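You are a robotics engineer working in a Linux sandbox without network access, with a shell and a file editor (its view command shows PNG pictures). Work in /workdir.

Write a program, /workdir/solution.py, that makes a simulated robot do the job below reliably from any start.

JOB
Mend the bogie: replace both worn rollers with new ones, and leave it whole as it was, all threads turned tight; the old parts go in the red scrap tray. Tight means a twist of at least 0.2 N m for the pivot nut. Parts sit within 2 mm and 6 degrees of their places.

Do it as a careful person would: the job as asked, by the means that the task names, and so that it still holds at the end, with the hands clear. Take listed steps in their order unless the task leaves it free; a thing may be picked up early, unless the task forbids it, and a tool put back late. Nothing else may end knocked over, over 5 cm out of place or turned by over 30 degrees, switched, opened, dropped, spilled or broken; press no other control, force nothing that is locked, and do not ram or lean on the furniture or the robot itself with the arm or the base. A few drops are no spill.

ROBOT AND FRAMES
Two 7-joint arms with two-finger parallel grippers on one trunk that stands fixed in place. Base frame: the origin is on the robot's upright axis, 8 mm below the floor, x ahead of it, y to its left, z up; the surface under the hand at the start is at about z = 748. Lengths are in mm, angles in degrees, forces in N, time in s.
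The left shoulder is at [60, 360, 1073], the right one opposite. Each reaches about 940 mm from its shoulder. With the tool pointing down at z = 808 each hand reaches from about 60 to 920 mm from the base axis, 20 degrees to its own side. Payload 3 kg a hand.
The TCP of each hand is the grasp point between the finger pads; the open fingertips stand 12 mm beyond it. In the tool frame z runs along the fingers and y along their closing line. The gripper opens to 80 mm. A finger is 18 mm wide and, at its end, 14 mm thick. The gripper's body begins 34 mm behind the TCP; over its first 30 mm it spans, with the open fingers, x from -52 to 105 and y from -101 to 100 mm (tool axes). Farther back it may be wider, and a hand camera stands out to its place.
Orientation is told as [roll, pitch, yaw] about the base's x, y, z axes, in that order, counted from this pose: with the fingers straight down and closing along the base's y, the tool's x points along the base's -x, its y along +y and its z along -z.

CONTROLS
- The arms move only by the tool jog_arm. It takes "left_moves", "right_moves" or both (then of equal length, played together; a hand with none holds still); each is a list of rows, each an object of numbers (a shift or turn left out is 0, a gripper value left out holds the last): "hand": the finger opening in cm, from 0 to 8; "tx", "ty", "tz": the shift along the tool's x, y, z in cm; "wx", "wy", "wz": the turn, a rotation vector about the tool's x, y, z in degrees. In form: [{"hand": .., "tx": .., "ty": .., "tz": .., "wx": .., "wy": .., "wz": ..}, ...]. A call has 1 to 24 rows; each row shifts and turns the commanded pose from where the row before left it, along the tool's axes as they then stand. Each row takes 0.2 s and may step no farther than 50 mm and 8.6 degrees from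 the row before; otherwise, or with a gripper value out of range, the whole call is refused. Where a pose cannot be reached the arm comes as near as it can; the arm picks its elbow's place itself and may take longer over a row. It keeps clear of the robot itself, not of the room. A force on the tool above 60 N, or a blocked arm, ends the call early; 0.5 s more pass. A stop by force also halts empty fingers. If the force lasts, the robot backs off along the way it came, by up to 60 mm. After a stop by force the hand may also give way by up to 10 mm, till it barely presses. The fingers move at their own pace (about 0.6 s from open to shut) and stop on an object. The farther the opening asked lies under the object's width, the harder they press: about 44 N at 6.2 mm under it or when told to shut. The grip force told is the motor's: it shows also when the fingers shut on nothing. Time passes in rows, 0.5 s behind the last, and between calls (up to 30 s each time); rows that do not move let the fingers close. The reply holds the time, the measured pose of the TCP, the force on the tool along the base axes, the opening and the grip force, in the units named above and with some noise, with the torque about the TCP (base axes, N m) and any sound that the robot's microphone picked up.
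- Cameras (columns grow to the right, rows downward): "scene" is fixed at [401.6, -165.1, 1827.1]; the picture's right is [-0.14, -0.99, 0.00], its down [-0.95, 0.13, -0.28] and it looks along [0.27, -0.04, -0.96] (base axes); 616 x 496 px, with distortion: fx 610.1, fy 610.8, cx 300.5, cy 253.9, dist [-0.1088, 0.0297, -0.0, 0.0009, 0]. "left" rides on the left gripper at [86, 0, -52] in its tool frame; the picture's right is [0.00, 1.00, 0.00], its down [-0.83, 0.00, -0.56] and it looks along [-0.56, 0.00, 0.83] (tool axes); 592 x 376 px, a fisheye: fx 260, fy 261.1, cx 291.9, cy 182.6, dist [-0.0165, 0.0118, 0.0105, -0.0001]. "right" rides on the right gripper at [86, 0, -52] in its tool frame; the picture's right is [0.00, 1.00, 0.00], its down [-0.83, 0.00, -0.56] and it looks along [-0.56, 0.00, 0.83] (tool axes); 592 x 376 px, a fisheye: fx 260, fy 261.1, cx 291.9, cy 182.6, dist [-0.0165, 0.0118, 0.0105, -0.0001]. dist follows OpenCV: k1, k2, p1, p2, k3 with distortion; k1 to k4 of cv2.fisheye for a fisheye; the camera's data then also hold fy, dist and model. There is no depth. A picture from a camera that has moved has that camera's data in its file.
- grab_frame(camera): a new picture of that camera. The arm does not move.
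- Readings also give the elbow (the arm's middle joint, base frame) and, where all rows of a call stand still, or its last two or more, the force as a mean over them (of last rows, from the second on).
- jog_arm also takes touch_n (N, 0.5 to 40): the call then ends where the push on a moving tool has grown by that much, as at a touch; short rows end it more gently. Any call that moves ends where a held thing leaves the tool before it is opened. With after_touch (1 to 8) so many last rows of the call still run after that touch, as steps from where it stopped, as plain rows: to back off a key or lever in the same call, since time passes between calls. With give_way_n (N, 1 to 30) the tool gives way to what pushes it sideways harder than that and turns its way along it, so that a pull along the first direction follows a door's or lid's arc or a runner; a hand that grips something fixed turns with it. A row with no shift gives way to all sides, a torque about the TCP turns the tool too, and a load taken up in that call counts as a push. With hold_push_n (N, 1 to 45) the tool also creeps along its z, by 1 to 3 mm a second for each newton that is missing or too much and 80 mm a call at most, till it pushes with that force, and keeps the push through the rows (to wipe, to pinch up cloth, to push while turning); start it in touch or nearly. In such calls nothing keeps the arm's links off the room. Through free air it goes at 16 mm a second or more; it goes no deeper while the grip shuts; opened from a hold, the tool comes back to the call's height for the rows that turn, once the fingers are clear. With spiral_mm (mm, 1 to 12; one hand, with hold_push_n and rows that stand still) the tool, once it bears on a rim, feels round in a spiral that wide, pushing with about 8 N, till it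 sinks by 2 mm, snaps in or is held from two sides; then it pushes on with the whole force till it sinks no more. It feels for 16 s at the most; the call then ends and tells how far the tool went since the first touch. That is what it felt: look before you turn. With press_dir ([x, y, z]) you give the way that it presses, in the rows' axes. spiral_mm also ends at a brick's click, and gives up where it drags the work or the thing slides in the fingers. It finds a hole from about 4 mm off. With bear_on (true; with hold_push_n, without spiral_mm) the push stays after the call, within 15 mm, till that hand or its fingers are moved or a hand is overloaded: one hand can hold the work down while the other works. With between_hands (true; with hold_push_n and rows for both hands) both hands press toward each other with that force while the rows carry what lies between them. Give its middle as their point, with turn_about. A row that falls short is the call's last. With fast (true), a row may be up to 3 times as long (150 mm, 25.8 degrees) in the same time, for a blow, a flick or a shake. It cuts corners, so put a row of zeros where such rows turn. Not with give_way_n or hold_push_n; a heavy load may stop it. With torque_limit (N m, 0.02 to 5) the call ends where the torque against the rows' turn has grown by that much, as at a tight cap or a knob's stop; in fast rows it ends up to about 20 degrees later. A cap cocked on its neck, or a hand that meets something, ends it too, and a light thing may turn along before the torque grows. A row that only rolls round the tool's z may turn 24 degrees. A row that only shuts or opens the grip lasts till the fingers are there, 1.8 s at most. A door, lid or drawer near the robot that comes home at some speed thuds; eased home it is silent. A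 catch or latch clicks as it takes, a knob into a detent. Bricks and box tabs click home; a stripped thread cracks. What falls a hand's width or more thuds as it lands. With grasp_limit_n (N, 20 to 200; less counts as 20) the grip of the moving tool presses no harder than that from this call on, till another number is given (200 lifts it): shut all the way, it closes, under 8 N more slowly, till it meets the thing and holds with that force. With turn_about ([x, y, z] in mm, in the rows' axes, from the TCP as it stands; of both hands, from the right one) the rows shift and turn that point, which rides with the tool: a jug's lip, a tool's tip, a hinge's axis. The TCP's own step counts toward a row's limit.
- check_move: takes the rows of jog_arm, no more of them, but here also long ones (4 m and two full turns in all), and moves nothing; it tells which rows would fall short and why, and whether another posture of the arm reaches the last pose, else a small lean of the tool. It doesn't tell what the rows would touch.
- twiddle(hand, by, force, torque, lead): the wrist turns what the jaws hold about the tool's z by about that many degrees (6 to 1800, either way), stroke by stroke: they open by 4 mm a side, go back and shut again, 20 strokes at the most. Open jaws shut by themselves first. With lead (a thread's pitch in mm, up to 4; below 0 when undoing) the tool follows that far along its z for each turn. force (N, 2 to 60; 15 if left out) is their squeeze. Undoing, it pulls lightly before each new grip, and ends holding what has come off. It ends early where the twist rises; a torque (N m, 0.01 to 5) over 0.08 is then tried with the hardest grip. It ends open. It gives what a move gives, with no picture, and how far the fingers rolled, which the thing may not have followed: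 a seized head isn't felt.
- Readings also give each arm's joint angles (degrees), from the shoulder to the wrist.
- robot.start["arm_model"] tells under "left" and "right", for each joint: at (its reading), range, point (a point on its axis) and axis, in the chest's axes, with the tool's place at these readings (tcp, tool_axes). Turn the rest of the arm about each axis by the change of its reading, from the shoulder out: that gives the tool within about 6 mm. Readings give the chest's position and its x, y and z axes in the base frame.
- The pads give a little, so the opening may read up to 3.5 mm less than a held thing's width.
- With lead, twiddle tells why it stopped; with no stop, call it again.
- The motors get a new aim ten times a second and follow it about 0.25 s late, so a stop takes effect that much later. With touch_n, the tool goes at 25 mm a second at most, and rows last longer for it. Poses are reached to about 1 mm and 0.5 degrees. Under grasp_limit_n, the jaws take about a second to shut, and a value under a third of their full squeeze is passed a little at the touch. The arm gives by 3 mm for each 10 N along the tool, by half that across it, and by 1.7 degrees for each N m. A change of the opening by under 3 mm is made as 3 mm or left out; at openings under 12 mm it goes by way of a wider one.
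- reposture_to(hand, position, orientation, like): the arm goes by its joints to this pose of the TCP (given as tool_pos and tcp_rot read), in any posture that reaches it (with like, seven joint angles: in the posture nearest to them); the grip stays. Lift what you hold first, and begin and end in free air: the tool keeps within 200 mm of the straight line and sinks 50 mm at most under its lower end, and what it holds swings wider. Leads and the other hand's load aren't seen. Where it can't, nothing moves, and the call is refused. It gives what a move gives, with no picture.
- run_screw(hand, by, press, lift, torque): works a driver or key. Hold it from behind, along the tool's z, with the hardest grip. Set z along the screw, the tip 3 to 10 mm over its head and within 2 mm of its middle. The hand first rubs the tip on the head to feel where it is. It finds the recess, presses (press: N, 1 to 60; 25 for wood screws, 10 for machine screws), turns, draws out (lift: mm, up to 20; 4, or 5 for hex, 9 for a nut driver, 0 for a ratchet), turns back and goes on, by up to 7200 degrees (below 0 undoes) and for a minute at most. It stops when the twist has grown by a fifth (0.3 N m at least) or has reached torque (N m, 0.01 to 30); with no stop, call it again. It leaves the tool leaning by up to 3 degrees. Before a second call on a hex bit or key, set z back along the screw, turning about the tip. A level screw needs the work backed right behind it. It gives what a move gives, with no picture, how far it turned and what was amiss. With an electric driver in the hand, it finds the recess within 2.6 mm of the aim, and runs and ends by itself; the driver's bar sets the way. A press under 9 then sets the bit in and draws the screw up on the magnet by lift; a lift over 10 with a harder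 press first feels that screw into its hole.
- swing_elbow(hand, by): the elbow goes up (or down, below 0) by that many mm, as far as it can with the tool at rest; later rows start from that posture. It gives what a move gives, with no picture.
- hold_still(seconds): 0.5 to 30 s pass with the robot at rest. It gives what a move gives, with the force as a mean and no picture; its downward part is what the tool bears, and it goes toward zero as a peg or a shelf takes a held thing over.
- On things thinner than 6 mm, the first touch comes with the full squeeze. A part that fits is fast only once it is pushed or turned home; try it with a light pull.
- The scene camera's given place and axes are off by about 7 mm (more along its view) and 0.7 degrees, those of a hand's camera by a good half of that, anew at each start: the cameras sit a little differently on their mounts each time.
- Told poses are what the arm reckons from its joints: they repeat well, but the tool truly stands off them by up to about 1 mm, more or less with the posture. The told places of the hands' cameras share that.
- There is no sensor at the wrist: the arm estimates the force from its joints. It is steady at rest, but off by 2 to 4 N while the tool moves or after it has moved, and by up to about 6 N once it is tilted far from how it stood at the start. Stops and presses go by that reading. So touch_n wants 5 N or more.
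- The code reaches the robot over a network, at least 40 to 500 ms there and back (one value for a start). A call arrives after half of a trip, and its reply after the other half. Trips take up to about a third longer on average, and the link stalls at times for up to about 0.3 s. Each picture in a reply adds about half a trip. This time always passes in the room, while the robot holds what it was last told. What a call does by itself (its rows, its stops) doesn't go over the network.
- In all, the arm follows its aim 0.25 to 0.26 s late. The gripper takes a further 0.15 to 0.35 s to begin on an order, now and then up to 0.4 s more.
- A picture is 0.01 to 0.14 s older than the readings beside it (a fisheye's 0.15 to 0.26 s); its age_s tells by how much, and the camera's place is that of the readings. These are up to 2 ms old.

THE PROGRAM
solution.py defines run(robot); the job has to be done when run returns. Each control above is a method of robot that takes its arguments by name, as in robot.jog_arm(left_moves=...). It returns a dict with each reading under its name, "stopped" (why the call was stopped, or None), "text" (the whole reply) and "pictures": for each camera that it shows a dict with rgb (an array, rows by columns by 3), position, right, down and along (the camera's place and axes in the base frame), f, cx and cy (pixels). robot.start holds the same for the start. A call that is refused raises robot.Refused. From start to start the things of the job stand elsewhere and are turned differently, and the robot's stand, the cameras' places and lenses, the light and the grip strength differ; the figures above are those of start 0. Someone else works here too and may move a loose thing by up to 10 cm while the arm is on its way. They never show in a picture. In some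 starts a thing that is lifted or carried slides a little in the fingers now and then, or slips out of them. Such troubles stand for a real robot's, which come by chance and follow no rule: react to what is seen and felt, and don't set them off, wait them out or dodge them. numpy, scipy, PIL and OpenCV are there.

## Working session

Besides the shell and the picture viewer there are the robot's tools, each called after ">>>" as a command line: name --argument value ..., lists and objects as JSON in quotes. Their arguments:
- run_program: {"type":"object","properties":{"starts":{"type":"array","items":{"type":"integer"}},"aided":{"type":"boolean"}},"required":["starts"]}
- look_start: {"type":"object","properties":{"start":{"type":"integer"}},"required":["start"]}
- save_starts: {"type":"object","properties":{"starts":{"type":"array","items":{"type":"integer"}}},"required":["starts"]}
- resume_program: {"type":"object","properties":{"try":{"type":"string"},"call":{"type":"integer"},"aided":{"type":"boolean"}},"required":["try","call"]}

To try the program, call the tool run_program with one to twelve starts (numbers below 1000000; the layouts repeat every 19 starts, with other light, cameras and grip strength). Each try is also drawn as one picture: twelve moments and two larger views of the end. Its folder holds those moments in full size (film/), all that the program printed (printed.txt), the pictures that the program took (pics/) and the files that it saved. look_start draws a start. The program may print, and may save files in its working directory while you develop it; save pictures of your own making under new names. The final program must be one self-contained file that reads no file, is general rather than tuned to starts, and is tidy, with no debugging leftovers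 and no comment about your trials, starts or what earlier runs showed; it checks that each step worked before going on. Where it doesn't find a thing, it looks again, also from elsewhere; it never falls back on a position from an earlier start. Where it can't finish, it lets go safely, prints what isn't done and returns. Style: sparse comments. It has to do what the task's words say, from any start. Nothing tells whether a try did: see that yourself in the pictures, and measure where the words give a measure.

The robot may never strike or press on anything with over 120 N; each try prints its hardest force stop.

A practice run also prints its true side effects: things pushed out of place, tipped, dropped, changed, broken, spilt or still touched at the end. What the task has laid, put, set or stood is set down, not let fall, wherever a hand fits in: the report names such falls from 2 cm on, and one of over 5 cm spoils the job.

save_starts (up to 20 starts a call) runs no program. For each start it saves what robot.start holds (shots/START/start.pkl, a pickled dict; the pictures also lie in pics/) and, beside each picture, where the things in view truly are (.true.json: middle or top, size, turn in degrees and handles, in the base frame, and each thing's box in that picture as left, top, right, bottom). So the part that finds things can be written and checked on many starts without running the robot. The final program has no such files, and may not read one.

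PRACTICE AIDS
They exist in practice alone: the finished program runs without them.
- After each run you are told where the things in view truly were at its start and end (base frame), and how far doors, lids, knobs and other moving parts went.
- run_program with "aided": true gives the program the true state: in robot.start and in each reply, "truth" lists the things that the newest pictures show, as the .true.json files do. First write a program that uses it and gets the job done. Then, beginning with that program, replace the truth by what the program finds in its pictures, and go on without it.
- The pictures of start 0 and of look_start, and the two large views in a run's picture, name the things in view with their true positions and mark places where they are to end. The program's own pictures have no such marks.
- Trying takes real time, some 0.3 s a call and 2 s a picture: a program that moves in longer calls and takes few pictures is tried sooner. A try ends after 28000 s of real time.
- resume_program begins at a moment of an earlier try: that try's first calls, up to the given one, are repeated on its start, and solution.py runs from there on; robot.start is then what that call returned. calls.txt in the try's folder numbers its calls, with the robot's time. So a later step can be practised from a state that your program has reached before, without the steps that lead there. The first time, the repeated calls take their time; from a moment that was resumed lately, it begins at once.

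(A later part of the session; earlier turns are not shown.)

```bash
cd /workdir; cat dev/ed.py; cat dev/lib.py; cat dev/util.py; cat dev/plan_test.py; cat dev/slides.py; ls; ls runs shots | head -80
```

```text
def sub(f,a,b):
    f='/workdir/dev/'+f; s=open(f).read(); assert s.count(a)==1,(f,a,s.count(a)); open(f,'w').write(s.replace(a,b))
def between(f,a,b,new):
    f='/workdir/dev/'+f; s=open(f).read(); i=s.index(a); j=s.index(b,i) if b else len(s); open(f,'w').write(s[:i]+new+s[j:])
import glob
for f in sorted(glob.glob('/workdir/dev/p[0-9]_*.py'))+['/workdir/dev/util.py']: exec(compile(open(f).read(),f,'exec'))
import pickle,json,glob,time
def draw(view,items,sc=2,mask=False):
    im=np.ascontiguousarray(view.lens['rgb'][:,:,::-1]).copy()
    im=np.clip(im*(120/np.median(im)),0,255).astype(np.uint8)
    if mask: im[view.open==0]=im[view.open==0]//2+np.array([60,0,60],np.uint8)
    im=cv2.resize(im,None,fx=sc,fy=sc,interpolation=cv2.INTER_CUBIC)
    for part,pose in items:
        P,n=contour(part,pose,view); uv=(view.project(pose.place(P))+0.5)*sc-0.5
        for u in uv: cv2.circle(im,tuple(int(round(x)) for x in u),1 if sc>1 else 0,(0,255,0),-1)
    return im
def crop(im,view,p,w,h,sc=2):
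    u,v=(view.project(p)*sc).astype(int); u=np.clip(u,w//2,im.shape[1]-w//2); v=np.clip(v,h//2,im.shape[0]-h//2)
    return im[v-h//2:v+h//2,u-w//2:u+w//2].copy()
def label(im,t):
    cv2.putText(im,t,(3,14),0,0.5,(0,0,0),3); cv2.putText(im,t,(3,14),0,0.5,(0,255,255),1); return im
def sheet(ims,cols,path='v/a.png'):
    ims=list(ims)
    while len(ims)%cols: ims.append(ims[0]*0)
    cv2.imwrite(path,np.vstack([np.hstack(ims[k:k+cols]) for k in range(0,len(ims),cols)]))
def pics(run):
    L=pickle.load(open(run+'/log.pkl','rb')); out=[]; last=None
    for n,k,o in L:
        if n=='grab_frame': out.append((k['camera'],o['pictures'][k['camera']],o.get('truth'),last))
        elif 'left_tool_pos' in o: last=o
    return out
def truths(ps,name):
    T={}
    for p in ps:
        for t in p[2]:
            if t['name']==name: T[tuple(t.get('centre',t.get('top')))]=t
    return list(T.values())
def tool(last,h): return Pose(np.array(last[h+'_tool_pos']),Rotation.from_euler('xyz',last[h+'_tcp_rot'],degrees=True).as_matrix()@FINGERS_DOWN)
def mkview(p,M):
    if p[0]=='scene': return View(p[1],M[p[0]])
    t=tool(p[3],p[0])
    return View(p[1],M[p[0]],[t.place(lattice(*box,step=200)) for box in HAND_BAR+finger_boxes(p[3][p[0]+'_gripper_width'])])
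np.set_printoptions(precision=2,suppress=True,linewidth=200)
from lib import *
class R: pass
class Wall:
    def __init__(s,b,x): s.b=b; s.x=x
    def room(s,p): return np.minimum(s.x-p[...,0],p[...,0]-(s.b[0]-290))
for k in range(19):
    st=pickle.load(open(f'shots/{k}/start.pkl','rb')); al={}
    for f in glob.glob(f'shots/{k}/pics/*.true.json'):
        for t in json.load(open(f))['things']:
            if 'centre' in t: al[(t['name'],tuple(t['centre']))]=t
    g=lambda n:[Pose(np.array(t['centre']),spin(t['yaw'])) for t in al.values() if t['name']==n]
    r=R(); r.start=st; j=Job(r); pl=g('side plate')[0]; pl=Pose(pl.p,spin(wrap(bearing(pl.R[:,0])-90,180)+90)); j.bench=pl.p[2]-104; j.bogie=pl.at_height(j.bench); j.main=min(j.arms,key=lambda a:norm(a.shoulder-pl.p))
    q=(g('red steel tray') or [j.bogie@Pose(vec(-220,0,18),np.eye(3))])+(g('new roller')+[j.bogie@Pose(vec(300,30,30),np.eye(3))])[:2]
    def rec(item,*a): item.pose=q.pop(0); return True
    j.recognise=rec; BenchMap=lambda *a:Wall(pl.p,max(pl.p[0]+130,max(p.p[0] for p in g('new roller'))+50))
    import lib; lib.BenchMap=BenchMap
    j.take_stock([]); out=[]; t0=time.time()
    j.nut.seated=False; j.nut.pose=Pose(j.free_spots(j.nut)[0]+UP*7.5,np.eye(3)); out.append('nut@%s'%(j.nut.pose.p-pl.p)[:2].round())
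    for item,mk in [(j.plate,j.on_bench)]+[(w,j.into_tray) for w in j.worn]+[(w,j.onto_bogie) for w in j.new+[j.plate,j.nut]]:
        goal=mk(item)
        for n in range(3):
            pl_=places_of([goal,j.on_bench(item,True,8+15*n),j.on_bench(item,False,38+15*n)]); b=j.best_grip(item,pl_)
            if not b: out.append('FAIL '+item.part.name); break
            arm,grip=b; held=grip.inverse()@item.pose; e0=j.effort(arm,grip,hand_points(opening_for(item.part)),j.solids(item)); e,gl,p=j.best_place(arm,item,held,pl_); gi=gl is not goal
            out.append('%s:%s%s t%.0f y%.0f>%.0f (%.0f,%.0f)'%(item.part.name[:4],arm.hand[0],'*' if gi else '',lean(grip.R),wrap(yaw_of(grip.R)),wrap(yaw_of((p@held.inverse()).R)),e0,e))
            item.pose=p; item.seated=bool(gl.entry)
            if gi==0: break
    print(k,' | '.join(out),'%.1fs'%(time.time()-t0))
import sys,re,glob
for f in sorted(sum([glob.glob('runs/%s*/trace.txt'%a) for a in sys.argv[1:]],[])):
    last=None; t=''
    for l in open(f):
        m=re.search(r' t(\d+) ',l)
        if m and l[0].isdigit() and 'pic#' not in l: t=m.group(1)
        if l.startswith('>> pick'): last=None; nm=l[8:].strip()
        if l.startswith('-- check_grip'):
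            h=[float(x) for x in re.search(r'held \[(.*?)\]',l).group(1).split()]
            exp={'pivot nut':8,'side plate':8}.get(nm,17)
            if (last and max(abs(a-b) for a,b in zip(h,last))>2) or (not last and abs(h[2]-exp)>3): print(f[5:-10],'t'+t,nm,'SLIDE',last,l[14:].strip()[:150])
            last=h
        if 'False' in l and l.startswith('-- follow') or 'TROUBLE' in l and 'come off' not in l and 'no hand' not in l: print(f[5:-10],'t'+t,l.strip()[:150])
__pycache__
dev
pics
runs
shots
solution.py
start0
v
runs:
002_start1
003_start0
004_start0
005_start0
006_start0
007_start0
008_start0
009_start1
009_start10
009_start13
009_start17
009_start2
009_start3
009_start5
009_start6
010_start0
011_start0
011_start1
012_start0
012_start1
012_start13
012_start2
012_start3
012_start5
013_start3
014_start10
014_start13
014_start14
014_start16
014_start17
014_start18
014_start3
014_start4
014_start6
014_start7
014_start8
014_start9
015_start13

shots:
0
1
10
11
12
13
14
15
16
17
18
2
3
4
5
6
7
8
9
```

View /workdir/start0/pics/000_scene.png

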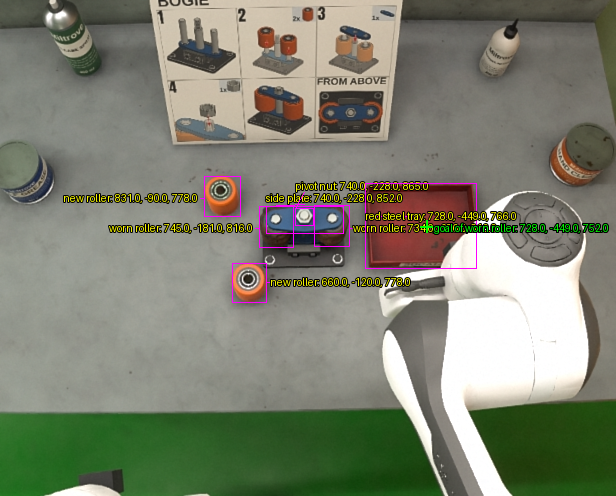

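```bash
cd /workdir; grep -n -E "recognise|TROUBLE|best_grip" runs/014_start7/trace.txt | cut -c1-220 | head -40; ls runs/014_start7 runs/014_start7/pics | head -30
```

```text
30:-- recognise scrap tray True seated=False [787.8 -151.8 754.3] y92.7 l0.0 ag0.82 co0.78 ERR [0.8 -0.8 0.3] dy-0.3 tilt0
33:-- recognise new roller True seated=False [433.1 -294.0 765.3] y90.2 l90.0 ag0.87 co0.63 ERR [-418.9 -546.0 -0.7] dy0.0 tilt0
36:-- recognise new roller True seated=False [785.2 411.4 766.3] y-0.0 l0.0 ag0.63 co0.69 ERR [4.2 1.4 0.3] dy0.0 tilt0
92:-- best_grip left [762.1 68.1 848.8] yaw -88 tilt 0
116:-- best_grip right [763.9 20.2 822.3] yaw 60 tilt 10
142:-- best_grip left [760.2 116.1 822.3] yaw 75 tilt 0
166:-- best_grip right [562.4 167.5 784.3] yaw 60 tilt 0
200:-- best_grip left [785.2 411.4 784.3] yaw -15 tilt 0
233:-- best_grip right [433.1 -294.0 770.3] yaw 0 tilt 55
239:-- recognise new roller False seated=False [433.1 -294.0 765.3] y90.2 l90.0 ag0.00 co0.00 ERR [-325.9 -410.0 -38.7] dy0.0 tilt0
240:!! TROUBLE in follow : the new roller is no longer where it was
248:-- recognise new roller False seated=False [433.1 -294.0 765.3] y90.2 l90.0 ag0.00 co0.00 ERR [-325.9 -410.0 -38.7] dy0.0 tilt0
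252:-- recognise new roller False seated=False [433.1 -294.0 765.3] y90.2 l90.0 ag0.00 co0.00 ERR [-325.9 -410.0 -38.7] dy0.0 tilt0
257:-- recognise new roller False seated=False [433.1 -294.0 765.3] y90.2 l90.0 ag0.00 co0.00 ERR [-325.9 -410.0 -38.7] dy0.0 tilt0
266:-- recognise new roller True seated=False [433.6 -293.6 765.3] y89.9 l90.0 ag0.85 co0.66 ERR [-325.4 -409.6 -38.7] dy0.0 tilt0
268:-- best_grip right [433.6 -293.6 770.3] yaw -0 tilt 55
272:-- recognise new roller False seated=False [433.6 -293.6 765.3] y89.9 l90.0 ag0.00 co0.00 ERR [-325.4 -409.6 -38.7] dy0.0 tilt0
273:!! TROUBLE in follow : the new roller is no longer where it was
281:-- recognise new roller False seated=False [433.6 -293.6 765.3] y89.9 l90.0 ag0.00 co0.00 ERR [-325.4 -409.6 -38.7] dy0.0 tilt0
285:-- recognise new roller False seated=False [433.6 -293.6 765.3] y89.9 l90.0 ag0.00 co0.00 ERR [-325.4 -409.6 -38.7] dy0.0 tilt0
289:!! TROUBLE in find : the right arm falls short
297:-- recognise new roller False seated=False [433.6 -293.6 765.3] y89.9 l90.0 ag0.00 co0.00 ERR [-325.4 -409.6 -38.7] dy0.0 tilt0
301:-- recognise new roller False seated=False [433.6 -293.6 765.3] y89.9 l90.0 ag0.00 co0.00 ERR [-325.4 -409.6 -38.7] dy0.0 tilt0
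305:-- recognise new roller False seated=False [433.6 -293.6 765.3] y89.9 l90.0 ag0.00 co0.00 ERR [-325.4 -409.6 -38.7] dy0.0 tilt0
314:-- recognise new roller True seated=False [432.4 -295.8 765.3] y94.5 l90.0 ag0.86 co0.63 ERR [-326.6 -411.8 -38.7] dy0.0 tilt0
316:-- best_grip right [432.4 -295.8 770.3] yaw 4 tilt 55
320:-- recognise new roller False seated=False [432.4 -295.8 765.3] y94.5 l90.0 ag0.00 co0.00 ERR [-326.6 -411.8 -38.7] dy0.0 tilt0
321:!! TROUBLE in follow : the new roller is no longer where it was
329:-- recognise new roller False seated=False [432.4 -295.8 765.3] y94.5 l90.0 ag0.00 co0.00 ERR [-326.6 -411.8 -38.7] dy0.0 tilt0
333:-- recognise new roller False seated=False [432.4 -295.8 765.3] y94.5 l90.0 ag0.00 co0.00 ERR [-326.6 -411.8 -38.7] dy0.0 tilt0
337:!! TROUBLE in find : the right arm falls short
345:-- recognise new roller False seated=False [432.4 -295.8 765.3] y94.5 l90.0 ag0.00 co0.00 ERR [-326.6 -411.8 -38.7] dy0.0 tilt0
349:-- recognise new roller False seated=False [432.4 -295.8 765.3] y94.5 l90.0 ag0.00 co0.00 ERR [-326.6 -411.8 -38.7] dy0.0 tilt0
353:!! TROUBLE in find : the right arm falls short
361:-- recognise new roller False seated=False [432.4 -295.8 765.3] y94.5 l90.0 ag0.00 co0.00 ERR [-326.6 -411.8 -38.7] dy0.0 tilt0
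365:-- recognise new roller False seated=False [432.4 -295.8 765.3] y94.5 l90.0 ag0.00 co0.00 ERR [-326.6 -411.8 -38.7] dy0.0 tilt0
369:!! TROUBLE in find : the right arm falls short
373:!! TROUBLE in transfer : the new roller could not be brought to its place (the new roller is no longer where it was; the right arm falls short)
runs/014_start7:
calls.txt
film
film.png
log.pkl
pics
printed.txt
solution.py
state.pkl
trace.txt

runs/014_start7/pics:
000_left.json
000_left.png
000_right.json
000_right.png
000_scene.json
000_scene.png
003_left.json
003_left.png
007_right.json
007_right.png
010_right.json
010_right.png
013_right.json
013_right.png
019_left.json
019_left.png
022_left.json
022_left.png
```

```bash
cd /workdir; sed -n 1,400p runs/014_start13/trace.txt | cut -c1-230 | sed -n 120,260p
```

```text
-- check_grip held [0.7 0.1 17.3] [176.4 33.8 2.7] | [750.9 -391.0 917.4] y173.4 l2.0 ag0.95 co0.68 ERR [-0.1 0.0 0.4] dy0.0 tilt0
-- follow scrap tray True [757.5 -339.1 752.6] y83.2 l0.0 ag1.00 co0.99 ERR [0.5 -0.1 -0.4] dy0.2 tilt0
91   jog_arm t288 r [752.5 -390.0 830.7] [-0.1 1.7 14.6] w58.1 F[-1 1 -8] q[-7 43 5 91 -6 48 -14]  
92   pic#18 right worn roller [752 -391 813] y-7 t2
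-- check_grip held [1.6 -0.2 16.8] [176.7 33.8 1.7] | [750.5 -390.8 813.9] y172.9 l0.7 ag0.91 co0.53 ERR [-1.5 0.2 0.9] dy0.0 tilt2
93   jog_arm t292 r [752.9 -390.3 786.9] [0.1 0.8 14.6] w58.1 F[-2 1 -8] q[-7 48 5 90 -6 43 -14] {'touch_n': 7} STOP r 15: touch
94   jog_arm t294 r [753.0 -390.3 787.1] [0.1 0.7 14.6] w79.9 F[-1 0 2] q[-7 48 5 90 -6 43 -14]  
95   jog_arm t296 r [752.6 -390.1 811.3] [0.1 0.8 14.6] w79.9 F[-1 2 1] q[-7 45 5 91 -5 45 -14]  
96   jog_arm t297 r [752.6 -390.2 851.9] [0.1 0.7 14.6] w79.9 F[-1 2 2] q[-7 41 5 92 -5 48 -14]  
97   pic#19 right worn roller [753 -391 769] y-7 t0
-- follow worn roller True [753.4 -390.8 768.6] y172.9 l0.0 ag0.90 co0.49 ERR [0.4 0.2 -0.4] dy0.0 tilt0
>> transfer worn roller
>> pick worn roller
-- best_grip right [773.3 -71.0 820.6] yaw 75 tilt 0
98   jog_arm t298 r [752.7 -390.7 934.4] [0.1 0.8 14.6] w79.9 F[0 1 2] q[-7 34 6 90 -4 57 -15]  
99   jog_arm t302 r [773.8 -70.9 934.6] [0.1 0.1 75.0] w79.9 F[-0 2 2] q[11 52 18 62 -15 69 -47]  
100   jog_arm t303 r [773.8 -71.3 875.2] [0.0 0.1 74.9] w79.9 F[-1 1 1] q[11 56 17 64 -16 63 -46]  
101   jog_arm t304 r [772.8 -70.8 862.9] [0.1 0.1 74.9] w79.9 F[-1 0 3] q[12 57 17 64 -16 62 -46]  
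102   jog_arm t307 r [774.2 -70.5 821.1] [-0.1 -0.1 75.0] w79.9 F[-0 1 3] q[12 60 16 63 -17 59 -46] {'touch_n': 7} 
103   jog_arm t309 r [773.4 -70.2 821.2] [0.0 -0.1 75.0] w57.4 F[-4 -0 3] q[12 60 16 63 -17 59 -46]  
104   jog_arm t312 r [773.3 -70.5 926.1] [-0.4 -0.2 75.0] w57.4 F[-0 1 -8] q[11 52 18 63 -15 67 -46]  
105   jog_arm t313 r [773.6 -71.1 933.7] [-0.3 -0.2 75.0] w57.4 F[-1 -0 -6] q[11 51 18 63 -15 68 -47]  
>> put 
106   jog_arm t316 r [765.1 -287.1 934.1] [0.0 0.0 30.3] w57.4 F[-1 0 -7] q[-1 36 9 86 -6 58 -21]  
107   pic#20 right worn roller [765 -288 916] y-141 t0
-- check_grip held [1.5 0.1 17.5] [12.6 177.8 0.2] | [763.8 -287.8 916.6] y38.4 l1.8 ag1.00 co0.65 ERR [-1.2 0.2 0.6] dy0.0 tilt0
-- follow scrap tray True [756.4 -338.6 752.6] y83.2 l0.0 ag1.00 co0.99 ERR [-0.6 0.4 -0.4] dy0.2 tilt0
108   jog_arm t318 r [765.9 -286.1 831.4] [0.0 1.5 29.9] w57.4 F[-1 0 -7] q[0 46 7 86 -8 50 -20]  
109   pic#21 right worn roller [765 -287 813] y-141 t1
-- check_grip held [2.2 0.0 17.8] [12.6 178.0 -0.0] | [763.6 -287.4 813.7] y38.0 l0.2 ag1.00 co0.52 ERR [-1.4 -0.4 0.7] dy0.0 tilt1
110   jog_arm t322 r [766.1 -286.5 787.6] [0.0 1.4 29.9] w57.4 F[-1 1 -4] q[0 51 7 84 -8 47 -19] {'touch_n': 7} STOP r 14: touch
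111   jog_arm t323 r [765.2 -286.0 787.8] [-0.1 1.9 29.9] w79.9 F[-1 0 2] q[1 51 7 84 -8 47 -19]  
112   jog_arm t325 r [765.5 -285.8 812.5] [-0.1 1.9 29.9] w79.9 F[-1 2 0] q[0 48 7 85 -8 49 -19]  
113   jog_arm t326 r [766.0 -286.1 853.2] [-0.1 1.9 29.9] w79.9 F[-1 2 1] q[0 44 7 85 -8 52 -20]  
114   pic#22 right worn roller [765 -288 769] y-141 t0
-- follow worn roller True [764.2 -287.4 768.6] y38.2 l0.0 ag0.96 co0.55 ERR [-0.8 0.6 -0.4] dy0.0 tilt0
>> transfer new roller
>> pick new roller
-- best_grip right [869.4 -36.8 782.6] yaw -195 tilt 48
115   jog_arm t328 r [765.9 -286.0 933.5] [-0.1 1.9 29.9] w79.9 F[-2 1 2] q[-0 38 8 84 -7 60 -20]  
116   jog_arm t333 r [867.7 -36.4 935.2] [-0.2 48.1 165.1] w79.9 F[-3 -2 2] q[22 58 4 61 -60 35 -99]  
117   jog_arm t334 r [869.5 -36.7 934.4] [-0.2 48.1 165.0] w79.9 F[-2 -2 3] q[22 58 4 60 -60 35 -99]  
118   pic#23 right 
-- follow new roller True [865.2 -31.5 764.6] y0.0 l0.0 ag1.00 co0.65 ERR [-0.8 0.5 -0.4] dy0.0 tilt0
119   jog_arm t336 r [865.1 -32.3 837.6] [0.5 47.9 165.4] w79.9 F[-1 -2 2] q[24 69 0 54 -62 33 -94]  
120   pic#24 right axle grease tin [953 393 776] y-75 t0
-- follow new roller True [865.3 -31.9 764.6] y0.0 l0.0 ag0.99 co0.69 ERR [-0.7 0.1 -0.4] dy0.0 tilt0
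121   jog_arm t338 r [865.1 -31.4 824.8] [-0.2 47.8 164.8] w79.9 F[0 -0 2] q[24 70 0 53 -62 32 -93]  
122   jog_arm t340 r [865.9 -31.7 802.7] [-0.1 47.7 164.9] w79.9 F[-1 -1 3] q[24 74 -0 49 -62 32 -93] {'touch_n': 7} STOP r 8: touch
!! TROUBLE in pick : the fingers touched something on the way to the new roller
>> recover 
123   jog_arm t341 l [480.1 400.0 1079.9] [0.1 -0.1 -0.1] w79.9 F[0 -0 -1] q[-20 -23 14 141 6 62 -10]  
124   jog_arm t342 r [865.9 -31.6 802.7] [-0.1 47.7 165.0] w79.9 F[-1 -1 4] q[24 74 -0 49 -62 32 -93]  
125   jog_arm t344 r [864.1 -31.7 934.8] [-0.2 47.8 164.8] w79.9 F[-1 -2 2] q[23 57 3 61 -59 36 -99]  
>> pick new roller
-- best_grip right [865.3 -31.9 782.6] yaw 0 tilt 38
126   jog_arm t346 r [842.9 -32.5 933.9] [-0.5 33.7 137.7] w79.9 F[-1 -2 4] q[27 74 6 26 -40 72 -99]  
127   jog_arm t348 r [843.1 -47.4 948.9] [-24.7 13.8 115.2] w79.9 F[-1 0 4] q[15 52 13 65 -33 41 -77]  
128   jog_arm t353 r [747.1 -31.0 934.8] [0.0 -37.9 0.0] w79.9 F[-2 -1 2] q[47 38 -25 100 -19 11 49]  
129   pic#25 right 
-- follow new roller True [867.6 -32.2 764.6] y0.0 l0.0 ag0.96 co0.76 ERR [1.6 -0.2 -0.4] dy0.0 tilt0
130   jog_arm t355 r [867.4 -32.6 934.6] [-0.2 -38.0 0.1] w79.9 F[-1 0 1] q[32 58 -14 64 -12 26 37]  
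131   jog_arm t357 r [867.9 -31.8 837.8] [-0.2 -38.1 0.1] w79.9 F[-2 -0 2] q[32 69 -15 58 -12 21 40]  
132   pic#26 right 
-- follow new roller True [865.8 -31.6 764.6] y0.0 l0.0 ag0.99 co0.75 ERR [-0.2 0.4 -0.4] dy0.0 tilt0
133   jog_arm t359 r [866.1 -31.0 824.6] [0.4 -38.2 -0.3] w79.9 F[-1 -2 3] q[31 70 -15 58 -12 19 40]  
134   jog_arm t362 r [865.6 -31.8 790.7] [-0.8 -37.7 0.6] w79.9 F[-2 -1 4] q[31 75 -16 53 -11 20 41] {'touch_n': 7} STOP r 11: touch
!! TROUBLE in pick : the fingers touched something on the way to the new roller
>> recover 
135   jog_arm t363 l [480.1 400.1 1079.9] [0.1 -0.1 -0.1] w79.9 F[-0 1 -0] q[-20 -23 14 141 6 62 -10]  
136   jog_arm t364 r [865.6 -31.6 790.7] [-0.5 -37.5 0.3] w79.9 F[-0 1 3] q[31 75 -15 53 -11 20 41]  
137   jog_arm t366 r [865.1 -33.1 935.1] [-0.1 -37.7 0.2] w79.9 F[-3 -0 2] q[32 57 -14 65 -11 26 36]  
>> pick new roller
-- best_grip right [865.8 -31.6 782.6] yaw -165 tilt 38
138   jog_arm t370 r [818.9 -45.2 934.8] [-0.3 -8.0 77.3] w79.9 F[-0 -1 2] q[16 70 15 30 -8 77 -54]  
139   jog_arm t372 r [797.7 -22.2 943.4] [-21.8 20.8 119.7] w79.9 F[-2 -0 0] q[27 46 -0 76 -30 38 -76]  
140   jog_arm t376 r [750.8 -62.7 934.9] [0.3 38.0 -164.8] w79.9 F[-1 1 2] q[12 35 9 101 -51 9 -130]  
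141   pic#27 right 
-- follow new roller True [865.5 -32.2 764.6] y0.0 l0.0 ag1.00 co0.75 ERR [-0.5 -0.2 -0.4] dy0.0 tilt0
142   jog_arm t378 r [865.9 -32.3 933.4] [0.0 37.9 -165.1] w79.9 F[-3 -0 3] q[9 58 19 65 -40 24 -149]  
143   jog_arm t379 r [864.9 -32.0 838.1] [0.0 38.0 -165.0] w79.9 F[-1 -0 2] q[12 68 15 60 -43 19 -145]  
144   pic#28 right 
-- follow new roller True [865.5 -31.9 764.6] y0.0 l0.0 ag0.95 co0.79 ERR [-0.5 0.1 -0.4] dy0.0 tilt0
145   jog_arm t381 r [865.7 -31.9 824.5] [0.0 38.0 -165.1] w79.9 F[-2 -1 2] q[12 70 15 58 -43 18 -146]  
146   jog_arm t384 r [865.4 -32.0 782.7] [0.0 37.8 -165.0] w79.9 F[-1 -0 3] q[13 76 14 52 -43 18 -146] {'touch_n': 7} 
147   pic#29 right 
-- follow new roller True [866.0 -32.0 764.6] y0.0 l0.0 ag0.95 co0.69 ERR [0.0 0.0 -0.4] dy0.0 tilt0
148   jog_arm t386 r [865.1 -31.9 782.8] [0.1 37.8 -165.0] w57.0 F[-2 -1 4] q[13 76 14 52 -43 18 -146]  
149   jog_arm t388 r [865.0 -31.9 782.9] [0.1 37.6 -164.8] w57.0 F[1 0 -3] q[13 76 14 52 -43 18 -146]  STOP r 3: the force on the tool passed its limit at 60 N (the readings are from after the stop)
!! TROUBLE in pick : the right arm was stopped: stopped in row 3 (right hand): the force on the tool passed its limit at 60 N (the readings are from after the stop); the commanded pose is now the measured one
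>> recover 
150   jog_arm t389 l [480.2 400.0 1079.9] [0.1 -0.1 -0.1] w79.9 F[-2 -0 -0] q[-20 -23 14 141 6 62 -10]  
151   jog_arm t391 r [865.3 -31.7 934.8] [0.1 38.0 -164.9] w57.0 F[-1 -0 -4] q[9 58 19 65 -41 24 -148]  
>> put 
152   jog_arm t395 r [837.6 -66.5 934.9] [0.1 38.0 126.2] w57.0 F[0 -1 -5] q[32 73 -12 28 -27 76 -91]  
153   jog_arm t396 r [837.0 -67.0 934.2] [0.0 37.9 125.8] w57.0 F[-1 -0 -5] q[32 74 -12 26 -27 76 -91]  
154   jog_arm t397 r [836.5 -67.3 934.2] [0.2 37.9 125.8] w57.0 F[-1 -1 -5] q[32 74 -12 26 -27 77 -91]  
155   jog_arm t398 r [835.9 -67.7 934.3] [0.1 37.9 125.3] w57.0 F[-2 -0 -6] q[34 73 -20 29 -19 75 -92]  
156   jog_arm t399 r [834.9 -70.0 934.1] [-0.2 37.5 124.0] w57.0 F[-1 -0 -5] q[35 72 -22 32 -17 74 -91]  
157   jog_arm t400 r [834.4 -70.2 934.6] [-0.3 37.5 123.5] w57.0 F[0 -0 -4] q[35 73 -22 30 -17 75 -91]  
!! TROUBLE in put : the right arm falls short
>> recover 
158   jog_arm t401 l [480.3 400.0 1079.8] [0.1 -0.1 -0.1] w79.9 F[-1 0 -1] q[-20 -23 14 141 6 62 -10]  
>> put 
159   jog_arm t402 r [772.6 -70.0 934.8] [0.2 37.8 113.1] w57.0 F[0 -1 -4] q[41 56 -19 58 -22 73 -76]  
160   pic#30 right new roller [773 -71 917] y-99 t0
-- check_grip held [-10.8 0.2 14.4] [164.0 21.4 58.1] | [772.5 -70.4 916.8] y-81.9 l1.2 ag0.95 co0.47 ERR [-0.5 0.6 -0.2] dy0.0 tilt0
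161   jog_arm t404 r [773.7 -70.4 919.1] [0.3 38.9 113.2] w57.0 F[-1 -0 -6] q[42 58 -20 58 -23 72 -75]  
162   pic#31 right new roller [774 -71 902] y-99 t1
-- check_grip held [-10.6 0.3 14.0] [164.1 21.4 58.1] | [773.5 -71.0 901.6] y-81.8 l0.1 ag1.00 co0.51 ERR [-0.5 -0.0 -0.4] dy0.0 tilt1
163   jog_arm t410 r [772.8 -71.0 823.3] [0.3 38.8 113.2] w57.0 F[-0 -0 -5] q[40 67 -18 56 -23 67 -71] {'touch_n': 7} 
164   jog_arm t411 r [772.9 -71.2 820.9] [0.3 38.8 113.3] w57.0 F[-1 0 -4] q[40 67 -18 56 -23 67 -71] {'touch_n': 7} STOP r 3: touch
165   jog_arm t412 r [773.7 -71.2 821.2] [-0.2 39.1 112.9] w79.9 F[-0 -3 3] q[40 67 -19 56 -24 67 -70]  
166   jog_arm t414 r [773.5 -70.8 845.5] [-0.2 39.0 112.9] w79.9 F[-0 -1 4] q[40 64 -19 57 -24 68 -71]  
167   jog_arm t415 r [773.9 -70.1 886.1] [-0.2 39.0 112.9] w79.9 F[-2 -1 2] q[41 60 -19 58 -24 70 -73]  
168   pic#32 right new roller [773 -72 803] y-100 t0
-- sits_at new roller True [773.0 -71.7 803.5] y-82.3 l0.0 ag1.00 co0.73 ERR [0.0 0.3 0.5] dy0.0 tilt0
>> transfer new roller
>> pick new roller
-- best_grip right [711.6 182.3 782.6] yaw 45 tilt 25
169   jog_arm t417 r [773.9 -70.5 934.4] [-0.1 39.1 113.0] w79.9 F[-0 -1 3] q[41 57 -19 58 -24 74 -75]  
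170   jog_arm t421 r [661.5 132.6 934.7] [0.0 -24.7 45.0] w79.9 F[1 2 2] q[47 39 -9 90 16 27 -16]  
171   pic#33 right 
-- follow new roller True [710.2 184.0 764.6] y0.0 l0.0 ag1.00 co0.76 ERR [0.2 1.0 -0.4] dy0.0 tilt0
172   jog_arm t422 r [709.7 183.3 934.5] [-0.1 -25.1 45.1] w79.9 F[-2 -2 2] q[45 54 -9 65 14 37 -13]  
173   jog_arm t424 r [710.6 185.0 838.1] [-0.1 -25.2 45.1] w79.9 F[-2 1 2] q[44 64 -7 61 14 31 -13]  
174   pic#34 right 
-- follow new roller True [709.9 184.3 764.6] y0.0 l0.0 ag1.00 co0.72 ERR [-0.1 1.3 -0.4] dy0.0 tilt0
175   jog_arm t426 r [709.5 184.1 823.7] [0.4 -24.9 44.9] w79.9 F[-1 2 2] q[44 65 -6 61 14 30 -13]  
176   jog_arm t429 r [710.5 184.6 783.5] [-0.1 -25.1 44.6] w79.9 F[0 2 3] q[44 71 -6 56 14 28 -12] {'touch_n': 7} 
177   pic#35 right 
-- follow new roller True [710.3 183.7 764.6] y0.0 l0.0 ag0.98 co1.00 ERR [0.3 0.7 -0.4] dy0.0 tilt0
178   jog_arm t431 r [710.4 184.5 783.5] [-0.1 -25.2 45.1] w58.1 F[-1 1 2] q[44 71 -6 57 14 28 -13]  
179   jog_arm t432 r [709.9 184.5 802.7] [-0.1 -25.1 45.1] w58.1 F[-0 2 -5] q[44 68 -6 59 14 29 -13]  
180   jog_arm t434 r [710.0 185.1 935.5] [-0.1 -25.1 45.1] w58.1 F[-0 1 -5] q[46 54 -10 64 15 38 -13]  
>> put 
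181   jog_arm t438 r [760.4 -166.0 935.2] [0.1 -24.9 52.8] w58.1 F[2 2 -4] q[12 32 2 99 28 32 -61]  
182   jog_arm t439 r [763.2 -165.8 934.5] [-0.3 -25.1 53.5] w58.1 F[-1 1 -7] q[12 32 2 99 28 32 -61]  
183   pic#36 right new roller [763 -167 916] y-149 t0
-- check_grip held [8.0 0.2 18.3] [60.1 -144.7 -13.0] | [763.4 -165.3 914.5] y8.3 l0.5 ag1.00 co0.95 ERR [0.4 1.7 -1.5] dy0.0 tilt0
184   jog_arm t440 r [761.5 -166.8 921.6] [0.1 -24.9 52.8] w58.1 F[-2 1 -6] q[12 33 2 99 28 31 -62]  
```

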